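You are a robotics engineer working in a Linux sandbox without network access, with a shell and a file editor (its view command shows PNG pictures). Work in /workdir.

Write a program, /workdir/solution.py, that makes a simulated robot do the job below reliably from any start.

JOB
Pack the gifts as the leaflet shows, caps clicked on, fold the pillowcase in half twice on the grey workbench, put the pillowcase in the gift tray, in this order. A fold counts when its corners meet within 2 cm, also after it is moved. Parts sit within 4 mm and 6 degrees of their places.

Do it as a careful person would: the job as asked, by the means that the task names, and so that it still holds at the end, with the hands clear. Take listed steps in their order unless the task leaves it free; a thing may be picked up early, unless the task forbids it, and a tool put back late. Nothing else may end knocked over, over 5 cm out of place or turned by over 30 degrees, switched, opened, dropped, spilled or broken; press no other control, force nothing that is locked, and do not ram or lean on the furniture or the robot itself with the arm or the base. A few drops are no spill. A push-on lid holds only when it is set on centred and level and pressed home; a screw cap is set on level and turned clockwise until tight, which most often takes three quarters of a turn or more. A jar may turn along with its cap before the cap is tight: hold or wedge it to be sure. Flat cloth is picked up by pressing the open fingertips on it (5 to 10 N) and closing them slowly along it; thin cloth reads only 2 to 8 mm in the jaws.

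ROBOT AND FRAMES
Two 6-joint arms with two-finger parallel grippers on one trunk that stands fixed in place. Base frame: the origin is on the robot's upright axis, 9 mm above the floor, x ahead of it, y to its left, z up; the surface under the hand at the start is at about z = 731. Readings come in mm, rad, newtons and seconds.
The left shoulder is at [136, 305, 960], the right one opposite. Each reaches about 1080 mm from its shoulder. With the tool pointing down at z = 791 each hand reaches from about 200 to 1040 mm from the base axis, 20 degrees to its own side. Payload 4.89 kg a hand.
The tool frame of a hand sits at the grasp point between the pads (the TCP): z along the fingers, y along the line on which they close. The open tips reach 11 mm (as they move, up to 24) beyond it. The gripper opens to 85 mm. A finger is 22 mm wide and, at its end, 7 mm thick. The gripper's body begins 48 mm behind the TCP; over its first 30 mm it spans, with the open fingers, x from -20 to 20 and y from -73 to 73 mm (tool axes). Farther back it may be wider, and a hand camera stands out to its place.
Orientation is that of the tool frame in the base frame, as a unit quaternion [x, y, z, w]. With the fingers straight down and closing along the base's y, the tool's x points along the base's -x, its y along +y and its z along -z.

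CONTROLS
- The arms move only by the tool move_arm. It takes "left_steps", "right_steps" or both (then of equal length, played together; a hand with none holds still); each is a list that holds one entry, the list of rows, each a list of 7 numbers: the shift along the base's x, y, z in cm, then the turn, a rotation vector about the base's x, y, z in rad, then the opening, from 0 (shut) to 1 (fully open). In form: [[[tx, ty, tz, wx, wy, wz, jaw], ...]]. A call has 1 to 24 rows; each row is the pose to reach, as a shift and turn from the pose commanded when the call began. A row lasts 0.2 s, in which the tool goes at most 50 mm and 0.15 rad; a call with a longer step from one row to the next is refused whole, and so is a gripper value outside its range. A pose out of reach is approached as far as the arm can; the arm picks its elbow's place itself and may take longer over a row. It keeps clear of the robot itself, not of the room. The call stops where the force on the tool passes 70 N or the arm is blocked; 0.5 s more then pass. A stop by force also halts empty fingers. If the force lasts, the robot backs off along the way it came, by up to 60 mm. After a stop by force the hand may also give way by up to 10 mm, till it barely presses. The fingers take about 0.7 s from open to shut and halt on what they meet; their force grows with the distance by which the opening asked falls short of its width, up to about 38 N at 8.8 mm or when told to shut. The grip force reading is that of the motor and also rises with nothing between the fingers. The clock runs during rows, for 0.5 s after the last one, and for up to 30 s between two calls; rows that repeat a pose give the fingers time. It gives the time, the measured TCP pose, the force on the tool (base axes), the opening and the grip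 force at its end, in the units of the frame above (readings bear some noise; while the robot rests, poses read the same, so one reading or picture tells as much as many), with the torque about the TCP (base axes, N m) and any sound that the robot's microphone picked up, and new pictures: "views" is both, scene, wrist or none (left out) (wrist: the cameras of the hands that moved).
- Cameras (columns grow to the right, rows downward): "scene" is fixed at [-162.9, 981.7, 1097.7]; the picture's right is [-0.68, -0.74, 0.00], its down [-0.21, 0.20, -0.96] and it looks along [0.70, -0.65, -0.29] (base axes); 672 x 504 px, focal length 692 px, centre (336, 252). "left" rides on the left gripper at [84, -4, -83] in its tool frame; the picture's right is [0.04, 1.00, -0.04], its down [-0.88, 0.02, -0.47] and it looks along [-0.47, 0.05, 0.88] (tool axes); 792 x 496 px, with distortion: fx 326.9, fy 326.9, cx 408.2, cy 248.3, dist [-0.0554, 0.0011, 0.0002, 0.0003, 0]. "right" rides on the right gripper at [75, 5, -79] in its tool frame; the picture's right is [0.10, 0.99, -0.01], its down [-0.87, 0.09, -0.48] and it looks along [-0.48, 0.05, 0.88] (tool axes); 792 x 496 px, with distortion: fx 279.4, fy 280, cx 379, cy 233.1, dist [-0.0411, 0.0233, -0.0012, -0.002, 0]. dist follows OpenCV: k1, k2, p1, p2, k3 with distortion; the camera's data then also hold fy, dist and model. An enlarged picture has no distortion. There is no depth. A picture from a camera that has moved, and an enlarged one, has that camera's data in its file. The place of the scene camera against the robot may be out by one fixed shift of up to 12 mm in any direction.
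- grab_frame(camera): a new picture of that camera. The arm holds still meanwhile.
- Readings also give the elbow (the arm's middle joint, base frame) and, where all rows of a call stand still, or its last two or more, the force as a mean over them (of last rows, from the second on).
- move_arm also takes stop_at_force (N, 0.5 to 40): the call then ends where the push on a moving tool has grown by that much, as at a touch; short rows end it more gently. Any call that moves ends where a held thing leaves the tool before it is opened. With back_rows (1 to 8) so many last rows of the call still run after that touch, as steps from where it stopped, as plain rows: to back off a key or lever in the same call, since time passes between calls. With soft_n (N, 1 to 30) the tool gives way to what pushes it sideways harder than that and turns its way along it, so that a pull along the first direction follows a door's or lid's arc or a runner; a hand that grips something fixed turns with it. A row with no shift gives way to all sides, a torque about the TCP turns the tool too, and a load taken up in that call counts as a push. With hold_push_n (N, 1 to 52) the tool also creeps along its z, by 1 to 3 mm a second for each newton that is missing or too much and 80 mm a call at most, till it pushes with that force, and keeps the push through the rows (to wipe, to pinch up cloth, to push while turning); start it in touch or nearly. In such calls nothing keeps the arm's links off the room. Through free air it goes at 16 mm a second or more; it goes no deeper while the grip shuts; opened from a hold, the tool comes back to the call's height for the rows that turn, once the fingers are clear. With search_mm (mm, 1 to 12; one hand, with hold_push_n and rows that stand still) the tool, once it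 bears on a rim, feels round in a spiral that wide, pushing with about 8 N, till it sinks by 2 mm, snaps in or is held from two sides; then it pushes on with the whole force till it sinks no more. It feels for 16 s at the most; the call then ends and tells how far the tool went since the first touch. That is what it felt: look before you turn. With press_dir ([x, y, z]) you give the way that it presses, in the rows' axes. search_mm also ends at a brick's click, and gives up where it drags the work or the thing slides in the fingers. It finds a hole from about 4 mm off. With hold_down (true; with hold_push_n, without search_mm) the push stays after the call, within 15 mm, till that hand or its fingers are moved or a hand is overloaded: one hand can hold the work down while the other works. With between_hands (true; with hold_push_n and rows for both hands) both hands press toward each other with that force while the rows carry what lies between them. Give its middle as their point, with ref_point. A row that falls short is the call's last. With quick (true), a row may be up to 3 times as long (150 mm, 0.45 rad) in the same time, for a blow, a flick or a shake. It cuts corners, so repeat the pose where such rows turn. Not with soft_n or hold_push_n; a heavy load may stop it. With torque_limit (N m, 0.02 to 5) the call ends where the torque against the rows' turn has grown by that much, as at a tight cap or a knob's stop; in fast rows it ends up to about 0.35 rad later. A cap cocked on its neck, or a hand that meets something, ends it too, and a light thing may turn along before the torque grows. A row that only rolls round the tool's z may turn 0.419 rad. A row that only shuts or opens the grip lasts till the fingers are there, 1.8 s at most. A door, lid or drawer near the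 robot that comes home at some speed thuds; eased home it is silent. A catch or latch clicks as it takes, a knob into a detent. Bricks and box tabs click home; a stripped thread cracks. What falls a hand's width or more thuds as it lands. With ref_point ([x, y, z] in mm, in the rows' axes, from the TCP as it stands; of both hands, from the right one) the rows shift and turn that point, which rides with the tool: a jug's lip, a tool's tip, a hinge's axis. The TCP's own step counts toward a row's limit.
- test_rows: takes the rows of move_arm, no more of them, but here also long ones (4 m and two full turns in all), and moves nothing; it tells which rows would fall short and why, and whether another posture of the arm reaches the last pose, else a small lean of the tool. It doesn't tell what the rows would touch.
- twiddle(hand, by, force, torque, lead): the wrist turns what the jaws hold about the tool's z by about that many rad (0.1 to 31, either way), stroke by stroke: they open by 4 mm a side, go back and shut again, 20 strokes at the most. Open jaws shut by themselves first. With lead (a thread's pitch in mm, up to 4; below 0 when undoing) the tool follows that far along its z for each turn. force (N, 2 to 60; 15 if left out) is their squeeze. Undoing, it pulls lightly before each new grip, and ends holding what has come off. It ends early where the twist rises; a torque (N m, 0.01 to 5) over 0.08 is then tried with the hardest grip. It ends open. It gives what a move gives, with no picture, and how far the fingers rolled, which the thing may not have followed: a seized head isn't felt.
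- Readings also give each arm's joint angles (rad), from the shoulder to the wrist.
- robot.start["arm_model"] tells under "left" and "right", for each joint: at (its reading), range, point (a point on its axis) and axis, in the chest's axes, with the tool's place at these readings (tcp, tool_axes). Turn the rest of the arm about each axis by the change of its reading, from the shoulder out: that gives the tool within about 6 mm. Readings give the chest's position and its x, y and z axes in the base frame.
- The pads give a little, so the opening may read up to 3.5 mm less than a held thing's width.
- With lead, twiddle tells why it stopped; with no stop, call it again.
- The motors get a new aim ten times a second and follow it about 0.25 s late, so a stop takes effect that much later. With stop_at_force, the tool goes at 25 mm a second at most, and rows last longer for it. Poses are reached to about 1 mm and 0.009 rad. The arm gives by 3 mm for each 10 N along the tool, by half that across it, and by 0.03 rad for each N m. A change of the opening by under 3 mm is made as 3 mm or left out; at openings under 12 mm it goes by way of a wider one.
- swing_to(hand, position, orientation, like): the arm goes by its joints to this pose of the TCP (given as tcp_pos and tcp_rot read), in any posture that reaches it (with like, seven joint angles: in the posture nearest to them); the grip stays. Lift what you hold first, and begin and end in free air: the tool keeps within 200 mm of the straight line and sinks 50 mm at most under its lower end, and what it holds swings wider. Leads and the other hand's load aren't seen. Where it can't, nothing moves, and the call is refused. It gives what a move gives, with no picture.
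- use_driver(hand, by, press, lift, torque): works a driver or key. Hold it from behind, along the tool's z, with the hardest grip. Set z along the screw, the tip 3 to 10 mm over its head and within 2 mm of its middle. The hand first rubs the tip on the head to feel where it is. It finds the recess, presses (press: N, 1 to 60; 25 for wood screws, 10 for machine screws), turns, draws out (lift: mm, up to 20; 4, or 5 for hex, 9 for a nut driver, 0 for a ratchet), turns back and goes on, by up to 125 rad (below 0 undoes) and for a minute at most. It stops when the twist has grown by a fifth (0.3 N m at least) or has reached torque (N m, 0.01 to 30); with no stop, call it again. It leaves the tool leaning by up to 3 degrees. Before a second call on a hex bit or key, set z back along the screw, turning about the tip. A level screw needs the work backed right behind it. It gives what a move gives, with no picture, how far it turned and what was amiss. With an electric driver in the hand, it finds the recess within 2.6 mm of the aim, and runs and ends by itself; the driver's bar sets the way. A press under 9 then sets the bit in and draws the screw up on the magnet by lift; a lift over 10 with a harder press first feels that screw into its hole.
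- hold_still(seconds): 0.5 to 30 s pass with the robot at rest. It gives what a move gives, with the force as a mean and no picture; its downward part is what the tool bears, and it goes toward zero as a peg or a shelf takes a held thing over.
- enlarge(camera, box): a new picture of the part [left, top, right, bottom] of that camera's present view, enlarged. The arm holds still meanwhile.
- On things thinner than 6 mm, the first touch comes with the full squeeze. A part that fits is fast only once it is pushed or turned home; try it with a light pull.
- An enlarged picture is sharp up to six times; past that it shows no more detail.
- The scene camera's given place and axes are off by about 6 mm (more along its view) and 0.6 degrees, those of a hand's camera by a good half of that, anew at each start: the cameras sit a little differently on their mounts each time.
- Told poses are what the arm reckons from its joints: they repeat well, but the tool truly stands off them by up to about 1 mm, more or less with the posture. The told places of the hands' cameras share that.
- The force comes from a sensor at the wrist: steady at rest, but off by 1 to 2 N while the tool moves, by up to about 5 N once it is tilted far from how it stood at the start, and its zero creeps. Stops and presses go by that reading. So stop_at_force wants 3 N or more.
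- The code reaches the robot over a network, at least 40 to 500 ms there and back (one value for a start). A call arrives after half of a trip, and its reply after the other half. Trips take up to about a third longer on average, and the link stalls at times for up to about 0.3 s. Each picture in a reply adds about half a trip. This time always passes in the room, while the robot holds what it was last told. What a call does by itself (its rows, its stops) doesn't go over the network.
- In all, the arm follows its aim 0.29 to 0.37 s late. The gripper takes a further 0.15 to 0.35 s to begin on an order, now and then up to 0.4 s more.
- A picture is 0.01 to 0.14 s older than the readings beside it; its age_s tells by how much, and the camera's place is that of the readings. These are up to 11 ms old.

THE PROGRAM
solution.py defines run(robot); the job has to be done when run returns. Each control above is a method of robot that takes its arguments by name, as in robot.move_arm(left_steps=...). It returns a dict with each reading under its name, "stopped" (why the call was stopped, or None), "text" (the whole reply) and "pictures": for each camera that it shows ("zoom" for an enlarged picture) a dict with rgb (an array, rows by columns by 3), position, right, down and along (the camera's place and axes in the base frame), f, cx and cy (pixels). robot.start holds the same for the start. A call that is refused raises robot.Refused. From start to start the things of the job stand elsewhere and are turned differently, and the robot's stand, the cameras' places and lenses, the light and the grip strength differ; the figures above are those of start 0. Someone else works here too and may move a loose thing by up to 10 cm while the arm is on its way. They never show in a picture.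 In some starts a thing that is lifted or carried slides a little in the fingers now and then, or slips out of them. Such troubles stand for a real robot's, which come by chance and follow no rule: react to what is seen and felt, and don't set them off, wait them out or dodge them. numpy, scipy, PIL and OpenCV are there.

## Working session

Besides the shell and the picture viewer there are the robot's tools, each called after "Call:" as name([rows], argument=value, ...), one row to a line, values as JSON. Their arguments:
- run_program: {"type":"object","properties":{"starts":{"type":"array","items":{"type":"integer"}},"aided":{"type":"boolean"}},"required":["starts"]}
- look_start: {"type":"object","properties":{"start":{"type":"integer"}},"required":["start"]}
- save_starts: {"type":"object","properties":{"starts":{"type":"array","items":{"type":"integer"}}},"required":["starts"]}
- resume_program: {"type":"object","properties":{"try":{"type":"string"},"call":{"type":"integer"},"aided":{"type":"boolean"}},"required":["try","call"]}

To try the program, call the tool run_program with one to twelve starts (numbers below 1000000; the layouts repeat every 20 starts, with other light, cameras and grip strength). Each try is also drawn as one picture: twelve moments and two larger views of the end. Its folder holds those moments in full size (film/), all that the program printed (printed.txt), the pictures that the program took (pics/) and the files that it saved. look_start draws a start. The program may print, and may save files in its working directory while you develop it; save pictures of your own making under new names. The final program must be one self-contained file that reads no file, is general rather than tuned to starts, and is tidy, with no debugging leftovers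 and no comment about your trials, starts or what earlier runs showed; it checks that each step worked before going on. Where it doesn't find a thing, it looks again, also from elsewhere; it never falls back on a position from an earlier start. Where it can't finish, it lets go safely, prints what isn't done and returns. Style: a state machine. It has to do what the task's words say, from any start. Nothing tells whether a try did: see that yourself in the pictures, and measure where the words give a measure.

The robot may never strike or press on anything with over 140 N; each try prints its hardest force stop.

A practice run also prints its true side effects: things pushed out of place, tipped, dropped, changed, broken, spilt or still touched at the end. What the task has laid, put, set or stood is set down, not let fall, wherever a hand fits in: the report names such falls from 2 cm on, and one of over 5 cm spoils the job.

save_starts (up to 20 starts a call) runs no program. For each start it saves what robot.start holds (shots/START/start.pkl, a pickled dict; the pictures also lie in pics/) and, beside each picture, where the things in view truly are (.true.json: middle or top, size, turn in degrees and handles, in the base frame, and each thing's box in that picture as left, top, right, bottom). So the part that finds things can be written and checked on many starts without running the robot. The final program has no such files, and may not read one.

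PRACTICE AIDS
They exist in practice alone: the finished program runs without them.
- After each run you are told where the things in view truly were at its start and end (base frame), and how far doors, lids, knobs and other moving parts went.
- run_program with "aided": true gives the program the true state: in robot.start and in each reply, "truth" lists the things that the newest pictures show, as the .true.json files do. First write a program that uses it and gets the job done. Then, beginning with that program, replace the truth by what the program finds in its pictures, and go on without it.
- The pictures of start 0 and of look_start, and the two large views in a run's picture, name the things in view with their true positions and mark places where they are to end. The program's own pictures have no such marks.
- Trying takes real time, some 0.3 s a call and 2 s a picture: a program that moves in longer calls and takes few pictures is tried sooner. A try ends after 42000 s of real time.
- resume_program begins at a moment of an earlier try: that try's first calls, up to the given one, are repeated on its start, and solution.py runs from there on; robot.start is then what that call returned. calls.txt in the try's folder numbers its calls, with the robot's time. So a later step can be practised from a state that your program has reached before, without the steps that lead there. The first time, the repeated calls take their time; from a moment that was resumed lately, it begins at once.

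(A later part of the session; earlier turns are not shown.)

```bash
cd /workdir; ls; wc -l src/*; cat runs/063_start6008/printed.txt | tail -20; cat runs/063_start6000/printed.txt | tail
```

```text
best_047.py
build.sh
cand_059.py
cand_063.py
cl.sh
dev
exp
last.sh
mont.py
pics
runs
shots
solution.py
src
src_bak_046
src_bak_053
src_bak_056
src_bak_059
src_bak_063
src_old
start0
sum.py
tr.sh
v
   303 src/a_core.py
   292 src/b_view.py
   433 src/c_find.py
   158 src/c_sheet.py
   193 src/d_grip.py
   284 src/e_cloth.py
   326 src/f_pack.py
   208 src/g_job.py
  2197 total
FOLD_ONCE: the fingers do not raise a pleat
FOLD_ONCE: the pillowcase does not lie as it should
FOLD_ONCE: the pillowcase does not lie as it should
FOLD_ONCE: the pillowcase does not lie as it should
FOLD_ONCE: the pillowcase does not lie as it should
FOLD_ONCE: the pillowcase does not lie as it should
FOLD_ONCE: the pillowcase does not lie as it should
FOLD_ONCE: the pillowcase does not lie as it should
FOLD_ONCE: the pillowcase does not lie as it should
FOLD_ONCE: the pillowcase does not lie as it should
FOLD_ONCE: the pillowcase does not lie as it should
FOLD_ONCE: the pillowcase does not lie as it should
Not done: fold the pillowcase in half; fold it in half again; lay it neatly in the gift tray.
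Not done: pack the white spray cap; fold the pillowcase in half; fold it in half again; lay it neatly in the gift tray.
```

```bash
cd /workdir; cat src/a_core.py src/b_view.py
```

```text
"""Packs a gift tray, folds a pillowcase twice and lays it in the tray.

Lengths are in mm, angles in rad and forces in N; places are in the robot's base frame.
"""
import itertools
from collections import Counter, namedtuple
from enum import Enum, auto
from functools import cached_property

import cv2
import numpy as np
from scipy import ndimage
from scipy.optimize import least_squares
from scipy.spatial import cKDTree
from scipy.spatial.transform import Rotation

HANDS = ("left", "right")
UP = np.array([0.0, 0.0, 1.0])
FULL_OPEN = 85.0
TIP = 24.0                  # how far the shut fingertips reach beyond the TCP
ROW_SHIFT, ROW_TURN, CALL_ROWS = 46.0, 0.14, 24


class Trouble(Exception):
    """A step did not work."""


# ---------------------------------------------------------------- geometry

def unit(v):
    return np.asarray(v, float) / np.linalg.norm(v)


def heading(angle):
    """The level unit vector at this angle from the base's x axis."""
    return np.array([np.cos(angle), np.sin(angle), 0.0])


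def bearing(v):
    return float(np.arctan2(v[1], v[0]))


def wrap(angle):
    return (angle + np.pi) % (2 * np.pi) - np.pi


def at_height(point, z):
    return np.array([point[0], point[1], z], float)


def level_distance(a, b):
    return float(np.hypot(a[0] - b[0], a[1] - b[1]))


class Line(namedtuple("Line", "point angle")):
    """A level line through a point. It faces the direction `angle`; "aside" is along it, to the left of that."""

    @property
    def axes(self):
        return np.array([heading(self.angle), heading(self.angle + np.pi / 2), UP])

    def at(self, ahead=0.0, aside=0.0, up=0.0):
        return self.point + (ahead, aside, up) @ self.axes

    def moved(self, ahead=0.0, aside=0.0, turn=0.0):
        return Line(self.at(ahead, aside), self.angle + turn)

    def offsets(self, points):
        """How far points lie ahead, aside and up."""
        return np.moveaxis((points - self.point) @ self.axes.T, -1, 0)


def line_through(start, end):
    """The line from one point that has the other one aside."""
    return Line(start, bearing(end - start) - np.pi / 2)


def pointing_down(yaw, pitch=0.0):
    """Fingers down, the hand camera looking along `yaw`; `pitch` swings the fingertips that way."""
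    return Rotation.from_euler("ZY", [yaw, np.pi - pitch])


def tip_reach(opening):
    """How far the fingertips reach beyond the TCP at this opening."""
    link = 57.15
    return TIP - link + np.sqrt(link ** 2 - (opening / 2 - 6) ** 2)


def capsule_gap(first, second):
    """The least distance between two sets of capsules, each (starts, ends, radii)."""
    (a0, a1, ra), (b0, b1, rb) = first, second
    points = (a0[:, None] + np.linspace(0, 1, 12)[:, None] * (a1 - a0)[:, None])[:, :, None]
    along = b1 - b0
    share = np.clip(((points - b0) * along).sum(-1) / np.maximum((along ** 2).sum(-1), 1e-9), 0, 1)
    distance = np.linalg.norm(points - b0 - share[..., None] * along, axis=-1)
    return float((distance.min(1) - ra[:, None] - rb).min())


def capsules(items):
    return tuple(np.array(column, float) for column in zip(*items))


# ---------------------------------------------------------------- arms

Posture = namedtuple("Posture", "spare roll links")
Step = namedtuple("Step", "pos rot jaw")
TOOL = Step(np.zeros(3), Rotation.identity(), 0.0)
NEAREST_WRIST = 277.0           # how near a wrist can come to the axis of its arm's base
SHELF_CORNER = (168.0, 814.0)   # the front and the top of the shelf that carries the arms


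class Arm:
    """Elbow-up inverse kinematics, to tell beforehand what can be reached and how near the arms come."""

    def __init__(self, model, chest):
        points, axes = np.array(model["point"]) + chest, np.array(model["axis"])
        normal = axes[1]

        def in_plane(v):
            return np.linalg.norm(v - (v @ normal) * normal)

        self.base = points[0]
        self.offsets = [(points[k] - points[0]) @ normal for k in (1, 3, 5)]
        self.upper, self.fore = in_plane(points[3] - points[1]), in_plane(points[4] - points[3])
        self.wrist = abs((points[6] - points[5]) @ axes[5])
        self.hand = abs((np.array(model["tcp"]) + chest - points[5]) @ axes[6])
        self.roll_limit = model["range"][6][1]

    def posture(self, pos, rot):
        """The posture for a TCP pose, with the reach that it leaves spare; None if there is none."""
        x, y, z = rot.as_matrix().T
        wrist = pos - self.hand * z
        radius = level_distance(wrist, self.base)
        if radius < abs(self.offsets[2]) + 60:
            return None
        swing = bearing(wrist - self.base) - np.arcsin(self.offsets[2] / radius)
        out, normal = heading(swing), heading(swing + np.pi / 2)
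        if abs(z @ normal) > 0.96:
            return None
        last = unit(np.cross(z, normal))
        knuckle = wrist - self.wrist * last
        far, high = (knuckle - self.base) @ out, (knuckle - self.base)[2]
        span = np.hypot(far, high)
        roll = np.arctan2(np.cross(-last, x) @ z, -last @ x)
        spare = min(self.upper + self.fore - span, radius - NEAREST_WRIST, far - 130, 300 * (self.roll_limit - abs(roll)))
        if spare < 0:
            return None
        rise = np.arctan2(high, far) + np.arccos((span ** 2 + self.upper ** 2 - self.fore ** 2) / (2 * span * self.upper))
        elbow = self.base + self.upper * (np.cos(rise) * out + np.sin(rise) * UP)
        upper, fore, tool = (offset * normal for offset in self.offsets)
        side = unit(tool)
        links = [(self.base + upper, elbow + upper, 62), (elbow + upper + side * 10, elbow + fore, 62),
                 (elbow + fore, knuckle - tool + fore, 45), (knuckle - tool + fore - side * 15, knuckle + side * 15, 45),
                 (knuckle, wrist, 42), (wrist - z * 15, wrist + z * 150, 42),
                 (pos - z * 55 - y * 45, pos - z * 55 + y * 45, 25), (pos - z * 110 + x * 30, pos - z * 90 + x * 88, 25)]
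        starts, ends, radii = links = capsules(links)
        over_shelf = np.maximum(np.stack([starts, ends])[:, 3:, ::2] - SHELF_CORNER, 0)
        spare = min(spare, 3 * (np.linalg.norm(over_shelf, axis=-1) - radii[3:]).min())
        return Posture(spare, roll, links) if spare > 0 else None


def between(start, end, count):
    """`count` even steps from one pose to another, all with the opening of the latter."""
    turn = (end.rot * start.rot.inv()).as_rotvec()
    return [Step(start.pos + (end.pos - start.pos) * s, Rotation.from_rotvec(turn * s) * start.rot, end.jaw)
            for s in np.arange(1, count + 1) / count]


class Rig:
    """The robot's controls, in terms of absolute poses."""

    def __init__(self, robot):
        self.robot = robot
        self.reading = robot.start
        chest = np.array(robot.start["chest position"])
        self.arms = {hand: Arm(robot.start["arm_model"][hand], chest) for hand in HANDS}
        self.aim = {hand: self.measured(hand)._replace(jaw=min(self.opening(hand), FULL_OPEN)) for hand in HANDS}
        self.unsure = set()         # hands whose commanded pose has been moved by a touch
        self.sounds = []

    def measured(self, hand):
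        return Step(np.array(self.reading[hand + "_tcp_pos"]), Rotation.from_quat(self.reading[hand + "_tcp_rot"]),
                    self.opening(hand))

    def opening(self, hand):
        return self.reading[hand + "_opening"]

    def spare_reach(self, hand, pose):
        posture = self.arms[hand].posture(pose.pos, pose.rot)
        return posture.spare if posture else -100.0

    def arm_gap(self, poses):
        postures = [self.arms[hand].posture(pose.pos, pose.rot) for hand, pose in poses.items()]
        return capsule_gap(*(posture.links for posture in postures)) if len(postures) == 2 and all(postures) else np.inf

    def margin(self, poses, gap=5.0):
        """The least of the spare reach at these poses and of what the arms have to spare beyond a gap between them."""
        return min(*(self.spare_reach(hand, pose) for hand, pose in poses.items()), self.arm_gap(poses) - gap)

    def rows(self, paths, stride):
        """Splits the waypoints of the hands into rows that are played together."""
        rows = {hand: [] for hand in paths}
        last = {hand: self.aim[hand] for hand in paths}
        for goals in zip(*paths.values()):
            goals = dict(zip(paths, goals))
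            count = max(max(np.linalg.norm(goal.pos - last[hand].pos) / stride,
                            (goal.rot * last[hand].rot.inv()).magnitude() / ROW_TURN) for hand, goal in goals.items())
            for hand in paths:
                rows[hand] += between(last[hand], goals[hand], max(1, int(np.ceil(count - 0.03))))
            last = goals
        return rows

    def play(self, paths, stride=ROW_SHIFT, on_slip=None, **options):
        """Moves the hands through their waypoints; tells whether a touch that was asked for ended the move.

        A slip ends the move, unless `on_slip` is given and finds nothing amiss.
        """
        feeling = "stop_at_force" in options or "search_mm" in options
        rows_left = np.inf
        while all(paths.values()):
            rows = self.rows(paths, stride)
            rows_left, rows_before = max(map(len, rows.values())), rows_left
            if rows_left >= rows_before:
                raise Trouble("the arm does not get any farther")
            part = {hand: steps[:CALL_ROWS] for hand, steps in rows.items()}
            paths = {hand: steps[CALL_ROWS:] for hand, steps in rows.items()}
            arguments = {hand + "_steps": [[self.row(hand, step) for step in steps]] for hand, steps in part.items()}
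            try:
                self.reading = self.robot.move_arm(**arguments, **options)
            except self.robot.Refused as refusal:
                raise Trouble(f"a move was refused ({refusal})") from refusal
            stopped = self.reading["stopped"]
            self.sounds.append(str(self.reading.get("heard")))
            for hand, steps in part.items():
                self.note_aim(hand, steps[-1], bool(stopped) or "hold_push_n" in options or "soft_n" in options)
            if stopped and "left the tool" in stopped:
                if on_slip is None:
                    raise Trouble("what was held slipped out of the fingers")
                on_slip()
                reached = np.argmin(sum(np.linalg.norm([step.pos - self.aim[hand].pos for step in steps], axis=1) for hand, steps in part.items()))
                paths = {hand: steps[reached + 1:] for hand, steps in rows.items()}
            elif stopped and ("blocked" in stopped or not feeling):
                raise Trouble(stopped)
            elif stopped:
                return True
        return False

    def row(self, hand, step):
        start = self.aim[hand]
        return [*((step.pos - start.pos) / 10).tolist(), *(step.rot * start.rot.inv()).as_rotvec().tolist(),
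                float(np.clip(step.jaw / FULL_OPEN, 0, 1))]

    def note_aim(self, hand, step, touched):
        """After a touch the commanded pose is only known again once the hand has moved off freely."""
        measured = self.measured(hand)._replace(jaw=step.jaw)
        adrift = touched or hand in self.unsure or np.linalg.norm(measured.pos - step.pos) > 3
        if touched:
            self.unsure.add(hand)
        elif np.linalg.norm(measured.pos - self.aim[hand].pos) > 10:
            self.unsure.discard(hand)
        self.aim[hand] = measured if adrift else step

    def move(self, hand, pos=None, rot=None, jaw=None, **options):
        """A straight move of one hand; what is left out stays as it is."""
        goal = Step(*(now if new is None else new for now, new in zip(self.aim[hand], (pos, rot, jaw))))
        return self.play({hand: [goal]}, **options)

    def shift(self, hands, by, jaw=None, **options):
        paths = {hand: [Step(self.aim[hand].pos + by, self.aim[hand].rot, self.aim[hand].jaw if jaw is None else jaw)]
                 for hand in hands}
        return self.play(paths, **options)

    def sweep(self, hand, start, goal, count=8):
        """Waypoints from one pose to another that turn the way round that the wrist's range allows."""
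        def yaw_and_lean(rot):
            z = rot.apply(UP)
            lean = np.cross(-UP, z)
            lean *= np.arccos(np.clip(-z[2], -1, 1)) / max(np.linalg.norm(lean), 1e-9)
            return bearing((Rotation.from_rotvec(-lean) * rot).apply([-1, 0, 0])), lean

        arm = self.arms[hand]
        (yaw, lean), (end_yaw, end_lean) = yaw_and_lean(start.rot), yaw_and_lean(goal.rot)
        turn = wrap(end_yaw - yaw)
        before, after = arm.posture(start.pos, start.rot), arm.posture(goal.pos, goal.rot)
        if before and after:
            needed = before.roll - after.roll + wrap(bearing(goal.pos - arm.base) - bearing(start.pos - arm.base))
            turn = needed + wrap(turn - needed)
        return [Step(start.pos + (goal.pos - start.pos) * s,
                     Rotation.from_rotvec(lean + (end_lean - lean) * s) * pointing_down(yaw + turn * s), goal.jaw)
                for s in np.arange(1, count + 1) / count]

    def travel(self, goals, height, stride=ROW_SHIFT):
        """Takes the hands to their goals, crossing over at `height` at least."""
        paths = {}
        for hand, goal in goals.items():
            start = self.aim[hand]
            risen = start._replace(pos=at_height(start.pos, max(start.pos[2], height)))
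            above = goal._replace(pos=at_height(goal.pos, max(goal.pos[2], height)))
            paths[hand] = [risen, *self.sweep(hand, risen, above, 4), above, goal, goal]
        for steps in list(zip(*paths.values()))[1:]:
            if self.arm_gap({**self.aim, **dict(zip(paths, steps))}) < min(self.arm_gap(self.aim), 0) - 5:
                raise Trouble("one arm is in the way of the other")
        self.play(paths, stride)


# ---------------------------------------------------------------- pictures

PLAIN_FOCAL = 400.0             # a picture with a longer focal length (in pixels) is an enlarged one


class Chart:
    """A level grid of points: its columns run along `angle`, its rows to the left of that."""

    def __init__(self, centre, angle, size, cell):
        self.centre, self.angle, self.size, self.cell = np.array(centre, float), angle, size, cell
        self.axes = np.array([heading(angle), heading(angle + np.pi / 2)])
        self.shape = (int(size[1] / cell), int(size[0] / cell))
        self.middle = (np.array(self.shape[::-1]) - 1) / 2

    def raised(self, by):
        return Chart(self.centre + UP * by, self.angle, self.size, self.cell)

    def place(self, cells):
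        return self.centre + (np.asarray(cells) - self.middle) * self.cell @ self.axes

    def cells(self, points):
        return (np.asarray(points) - self.centre) @ self.axes.T / self.cell + self.middle

    def points(self):
        return self.place(np.stack(np.meshgrid(np.arange(self.shape[1]), np.arange(self.shape[0])), -1))


def gripper_boxes(opening):
    """Boxes round the fingers and the gripper's body, as corners in the tool frame."""
    inner, tip = opening / 2, tip_reach(opening)
    boxes = [list(itertools.product((-38, 38), (-45, 45), (-100, -72)))]
    for side in (-1, 1):
        boxes.append(list(itertools.product((-14, 14), (side * (inner - 3), side * (inner + 12)), (tip - 42, tip + 3))))
        boxes.append(list(itertools.product((-17, 17), (side * (inner - 1), side * (inner + 30)), (tip - 38,)))
                     + list(itertools.product((-22, 22), (side * 5, side * (inner + 36)), (-78,))))
    return np.array(boxes, float)


class Camera:
    """What is learnt about a hand's camera: the error (turn, shift) of its told place, and its colour cast."""

    def __init__(self):
        self.mount = np.zeros(6)
        self.cast = np.zeros(3, np.float32)


class View:
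    """A picture of a hand's camera."""

    def __init__(self, picture, hand_pose, camera):
        self.rgb = np.ascontiguousarray(picture["rgb"])
        self.smooth = cv2.GaussianBlur(self.rgb.astype(np.float32), (0, 0), 0.8)
        self.picture, self.hand_pose, self.camera = picture, hand_pose, camera
        self.last_layer = (None, None)
        self.told_axes = Rotation.from_matrix([picture["right"], picture["down"], picture["along"]]).as_matrix()
        self.told_position = np.array(picture["position"], float)
        self.focal = np.array([picture["f"], picture.get("fy") or picture["f"]])
        self.centre = np.array([picture["cx"], picture["cy"]])
        self.distortion = np.zeros(5) if picture.get("dist") is None else np.array(picture["dist"], float)
        self.free = np.full(self.rgb.shape[:2], 255, np.uint8)
        for box in gripper_boxes(hand_pose.jaw):
            self.cover(self.free, hand_pose.pos + hand_pose.rot.apply(box))

    @property
    def axes(self):
        return cv2.Rodrigues(self.camera.mount[:3])[0] @ self.told_axes

    @property
    def position(self):
        return self.told_position + self.camera.mount[3:] @ self.told_axes

    @cached_property
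    def reduced(self):
        share = PLAIN_FOCAL / self.focal[0]
        (f, fy), (cx, cy) = self.focal * share, (self.centre + 0.5) * share - 0.5
        rgb = cv2.resize(self.rgb, None, fx=share, fy=share, interpolation=cv2.INTER_AREA)
        return View({**self.picture, "rgb": rgb, "f": f, "fy": fy, "cx": cx, "cy": cy}, self.hand_pose, self.camera)

    @property
    def coarse(self):
        """The same view with no more detail than a plain picture has."""
        return self.reduced if self.focal[0] > PLAIN_FOCAL else self

    def layer(self, colour):
        """A colour measure of the logarithms of red, green and blue, balanced so that the workbench is grey."""
        if self.last_layer[0] is not colour:
            self.last_layer = colour, colour(*cv2.split(np.log(self.smooth + 12) - self.camera.cast))
        return self.last_layer[1]

    @cached_property
    def edge_field(self):
        """For each pixel the doubled angle of its edge's normal, as a vector that is long where the edge is clear."""
        x, y = (cv2.Sobel(self.smooth, cv2.CV_32F, k, 1 - k, scale=1 / 8) for k in (1, 0))
        xx, yy, xy = (x * x).sum(-1), (y * y).sum(-1), (x * y).sum(-1)
        return cv2.GaussianBlur(np.stack([xx - yy, 2 * xy], -1) / (xx + yy + 25)[..., None], (0, 0), 0.8)

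    def project(self, points):
        local = (np.asarray(points) - self.position) @ self.axes.T
        flat = local[..., :2] / np.maximum(local[..., 2:], 1.0)
        x, y = flat[..., 0], flat[..., 1]
        k1, k2, p1, p2, k3 = self.distortion
        square = np.minimum(x * x + y * y, 4.0)
        radial = 1 + square * (k1 + square * (k2 + square * k3))
        bent = np.stack([x * radial + 2 * p1 * x * y + p2 * (square + 2 * x * x),
                         y * radial + 2 * p2 * x * y + p1 * (square + 2 * y * y)], -1)
        return np.clip(bent * self.focal + self.centre, -2e4, 2e4)

    def local_rays(self, pixels):
        bent = (np.asarray(pixels, float).reshape(-1, 1, 2) - self.centre) / self.focal
        flat = cv2.undistortPointsIter(bent, np.eye(3), self.distortion, None, None, (cv2.TERM_CRITERIA_COUNT, 20, 0))
        rays = np.c_[flat[:, 0], np.ones(len(flat))]
        return rays / np.linalg.norm(rays, axis=1, keepdims=True)

    def cover(self, mask, points):
        """Blanks what the convex body with these corners hides."""
        cv2.fillConvexPoly(mask, cv2.convexHull(np.round(self.project(points)).astype(np.int32)), 0)

    def sample(self, points, layer=None):
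        """The colours (or the values of another layer) at these points, and whether each is in plain view."""
        pixels = self.project(points)
        return lookup(self.rgb if layer is None else layer, pixels), lookup(self.free, pixels) == 255


class Eyes:
    """Takes pictures with the hands' cameras."""

    def __init__(self, rig):
        self.rig = rig
        self.cameras = {hand: Camera() for hand in HANDS}
        self.first = {hand: (self.view(hand, rig.robot.start["pictures"][hand]), rig.measured(hand)) for hand in HANDS}

    def view(self, hand, picture):
        return View(picture, self.rig.measured(hand), self.cameras[hand])

    def look(self, hand):
        return self.view(hand, self.rig.robot.grab_frame(camera=hand)["pictures"][hand])

    def closeup(self, hand, point, radius):
        """An enlarged picture of what lies within `radius` of a point."""
        (view, then), now = self.first[hand], self.rig.measured(hand)
        point = then.pos + (then.rot * now.rot.inv()).apply(point - now.pos)
        size = np.array(view.free.shape[::-1]) - 1
        half = np.clip(radius * view.focal[0] / max((point - view.position) @ view.axes[2], 1.0), 40, size[1] / 2) * size / size[1]
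        centre = np.clip(view.project(point), half, size - half)
        box = np.r_[centre - half, centre + half].round().astype(int).tolist()
        return self.view(hand, self.rig.robot.enlarge(camera=hand, box=box)["pictures"]["zoom"])


def viewpoint(point, yaw, pitch, distance):
    """The pose from which a hand's camera sees a point just clear of the fingers."""
    rot = pointing_down(yaw, pitch)
    return Step(point - rot.apply(np.array([80.0, 0.0, -80.0]) + unit([-0.35, 0.0, 1.0]) * distance), rot, FULL_OPEN)


def lookup(image, pixels):
    """Bilinear samples of an image; zero outside it."""
    flat = np.asarray(pixels, np.float32).reshape(-1, 2)
    padded = np.resize(flat, (len(flat) // 1024 + 1, 1024, 2))
    values = cv2.remap(image, padded, None, cv2.INTER_LINEAR)
    return values.reshape(-1, *image.shape[2:])[:len(flat)].reshape(*pixels.shape[:-1], *image.shape[2:])


def crossing(origin_a, rays_a, origin_b, rays_b):
    """For pairs of rays: the points where they pass each other, and the angles by which they miss."""
    normal = np.cross(rays_a, rays_b)
    size = np.maximum((normal ** 2).sum(-1, keepdims=True), 1e-12)
    base = origin_b - origin_a
    far_a = (np.cross(base, rays_b) * normal).sum(-1, keepdims=True) / size
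    far_b = (np.cross(base, rays_a) * normal).sum(-1, keepdims=True) / size
    miss = (base * normal).sum(-1, keepdims=True) / np.sqrt(size) / np.maximum(np.hypot(far_a, far_b), 1.0)
    return (origin_a + rays_a * far_a + origin_b + rays_b * far_b) / 2, miss[..., 0]


def landmarks(view, chart, strips=4):
    """Rays and descriptors of distinct spots, found in the picture as laid flat on the chart, strip by strip."""
    grey_levels = cv2.cvtColor(view.rgb, cv2.COLOR_RGB2GRAY)
    length, width = chart.size[0], chart.size[1] / strips
    places, looks = [], []
    for offset in (np.arange(strips) - (strips - 1) / 2) * width:
        strip = Chart(chart.centre + chart.axes[1] * offset, chart.angle, (length, width + 30), 1.3)
        flat, seen = view.sample(strip.points(), grey_levels)
        spots, descriptors = cv2.SIFT_create(500, contrastThreshold=0.015).detectAndCompute(
            cv2.createCLAHE(2.0, (6, 3)).apply(flat), cv2.erode(seen.astype(np.uint8), np.ones((23, 23)), borderValue=0))
        places += [strip.place(spot.pt) for spot in spots]
        looks += list(descriptors) if spots else []
    return (view.local_rays(view.project(places)), np.array(looks)) if len(places) > 1 else (None, None)


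def calibrate(views, cameras, chart):
    """Corrects the cameras' mounts till the rays to common landmarks meet."""
    marks = [landmarks(view, chart) for view in views]
    pairs = []
    for (a, (rays_a, looks_a)), (b, (rays_b, looks_b)) in itertools.combinations(zip(views, marks), 2):
        if looks_a is None or looks_b is None or np.linalg.norm(a.position - b.position) < 60:
            continue
        found = np.array([(best.queryIdx, best.trainIdx) for best, second in cv2.BFMatcher().knnMatch(looks_a, looks_b, 2)
                          if best.distance < 0.75 * second.distance], int).reshape(-1, 2)
        rays_a, rays_b = rays_a[found[:, 0]], rays_b[found[:, 1]]
        points, miss = crossing(a.position, rays_a @ a.axes, b.position, rays_b @ b.axes)
        good = (abs(miss) < 0.03) & (points[:, 2] > -60) & (points[:, 2] < chart.centre[2] + 200)
        pairs.append((a, rays_a[good], b, rays_b[good]))

    def misfit(values):
        for camera, change in zip(cameras, values.reshape(-1, 6)):
            camera.mount = change * np.repeat([0.005, 3.0], 3)
        misses = [crossing(a.position, rays_a @ a.axes, b.position, rays_b @ b.axes)[1] for a, rays_a, b, rays_b in pairs]
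        return np.concatenate([miss / 0.001 for miss in misses] + [values])

    values = np.zeros(6 * len(cameras))
    for tolerance in (5.0, 1.0):
        values = least_squares(misfit, values, loss="cauchy", f_scale=tolerance, max_nfev=30).x
    misfit(values)


def balance(views, camera, chart):
    """Takes the commonest colour on the chart for the grey of the workbench."""
    colours = []
    for view in views:
        colour, seen = view.sample(chart.points(), view.smooth)
        colours.append(colour[seen & (colour.max(-1) < 235) & (colour.min(-1) > 50)])
    tints = np.log(np.concatenate(colours) + 12)
    tints -= tints[:, 1:2]
    cast = np.zeros(3)
    for width in (0.2, 0.12, 0.07, 0.05, 0.05):
        cast = np.average(tints, 0, np.exp(-((tints - cast) ** 2).sum(1) / width ** 2) + 1e-9)
    camera.cast = cast.astype(np.float32)


def edge_normals(view, points, tangents):
    """Where edge points lie in the picture, the normals there, and the pixels per mm."""
    pixels = view.project(points)
    along = view.project(points + tangents * 0.5) - pixels
    normals = along[..., ::-1] * (1, -1) / np.maximum(np.linalg.norm(along, axis=-1, keepdims=True), 1e-9)
    return pixels, normals, view.focal[0] / np.maximum((points - view.position) @ view.axes[2], 1.0)


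def nearest_edges(view, points, tangents, reach, colour=None):
    """Searches across predicted edges; gives the pixels found, their normals, pixels per mm, and their clarity (0 to 1).

    With `colour`, only edges count that have more of it to the left of their tangent.
    """
    pixels, normals, zoom = edge_normals(view, points, tangents)
    span = max(reach * np.median(zoom), 2.0)
    offsets = np.arange(-np.ceil(span) - 1.5, np.ceil(span) + 2, 0.5)
    lines = pixels[:, None] + offsets[:, None] * normals[:, None]
    beside = normals[:, None, ::-1] * (1, -1)
    values = np.mean([lookup(view.layer(colour) if colour else view.smooth, lines + beside * side) for side in (-1, 0, 1)], axis=0)
    slope = (values[:, 4:] - values[:, :-4]) / 2
    slope = np.maximum(slope * 200, 0) if colour else np.linalg.norm(slope, axis=-1)
    left, here, right = slope[:, :-2], slope[:, 1:-1], slope[:, 2:]
    offsets = offsets[3:-3]
    merit = np.sqrt(here) * ((here >= left) & (here >= right)) * np.exp(-(offsets / span) ** 2)
    best = np.arange(len(points)), merit.argmax(1)
    shift = offsets[best[1]] + 0.25 * (left - right)[best] / np.minimum((left - 2 * here + right)[best], -1e-6)
    clarity = np.clip(here[best] / 4 - 0.5, 0, 1) * (merit[best] > 0) * (lookup(view.free, lines[:, [0, -1]]).min(1) == 255)
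    return pixels + shift[:, None] * normals, normals, zoom, clarity


def fit_edges(views, outline, values, reaches, spread=np.inf, visible=None, colour=None, slack=1.2):
    """Fits a model to the edges in the pictures; gives its values and the share of its outline that lies on an edge.

    outline(values, eye) gives points and tangents, visible(values, eye, points) which of them can be seen;
    `spread` tells how far each value is expected to lie from its first guess.
    """
    guess = values = np.array(values, float)
    for reach in (*reaches, None):
        found = []
        for view in views:
            points, tangents = outline(values, view.position)
            used = view.sample(points)[1] & (visible(values, view.position, points) if visible else True)
            if used.any():
                found.append((view, used, *nearest_edges(view, points[used], tangents[used], reach or reaches[-1], colour)))
        if not found:
            return values, 0.0

        def gaps(trial):
            return np.concatenate([((view.project(outline(trial, view.position)[0][used]) - pixels) * normals).sum(-1) / zoom
                                   for view, used, pixels, normals, zoom, _ in found])

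        clarity = np.concatenate([item[-1] for item in found])
        gap = gaps(values)
        if reach is None:
            return values, float(np.sum(clarity * np.exp(-(gap / slack) ** 2)) / max(len(gap), 25 * min(len(views), 3)))
        slopes = np.stack([(gaps(values + 1e-3 * change) - gap) / 1e-3 for change in np.eye(len(values))], 1)
        stiffness = np.diag(np.ones(len(values)) / np.square(spread) + 1e-6)
        step = np.zeros(len(values))
        for tolerance in reach * np.array([1, 0.5, 0.3, 0.25]):
            weighted = slopes.T * clarity / (1 + ((gap + slopes @ step) / tolerance) ** 2)
            step = np.linalg.solve(weighted @ slopes + stiffness, stiffness @ (guess - values) - weighted @ gap)
        values = values + step
```

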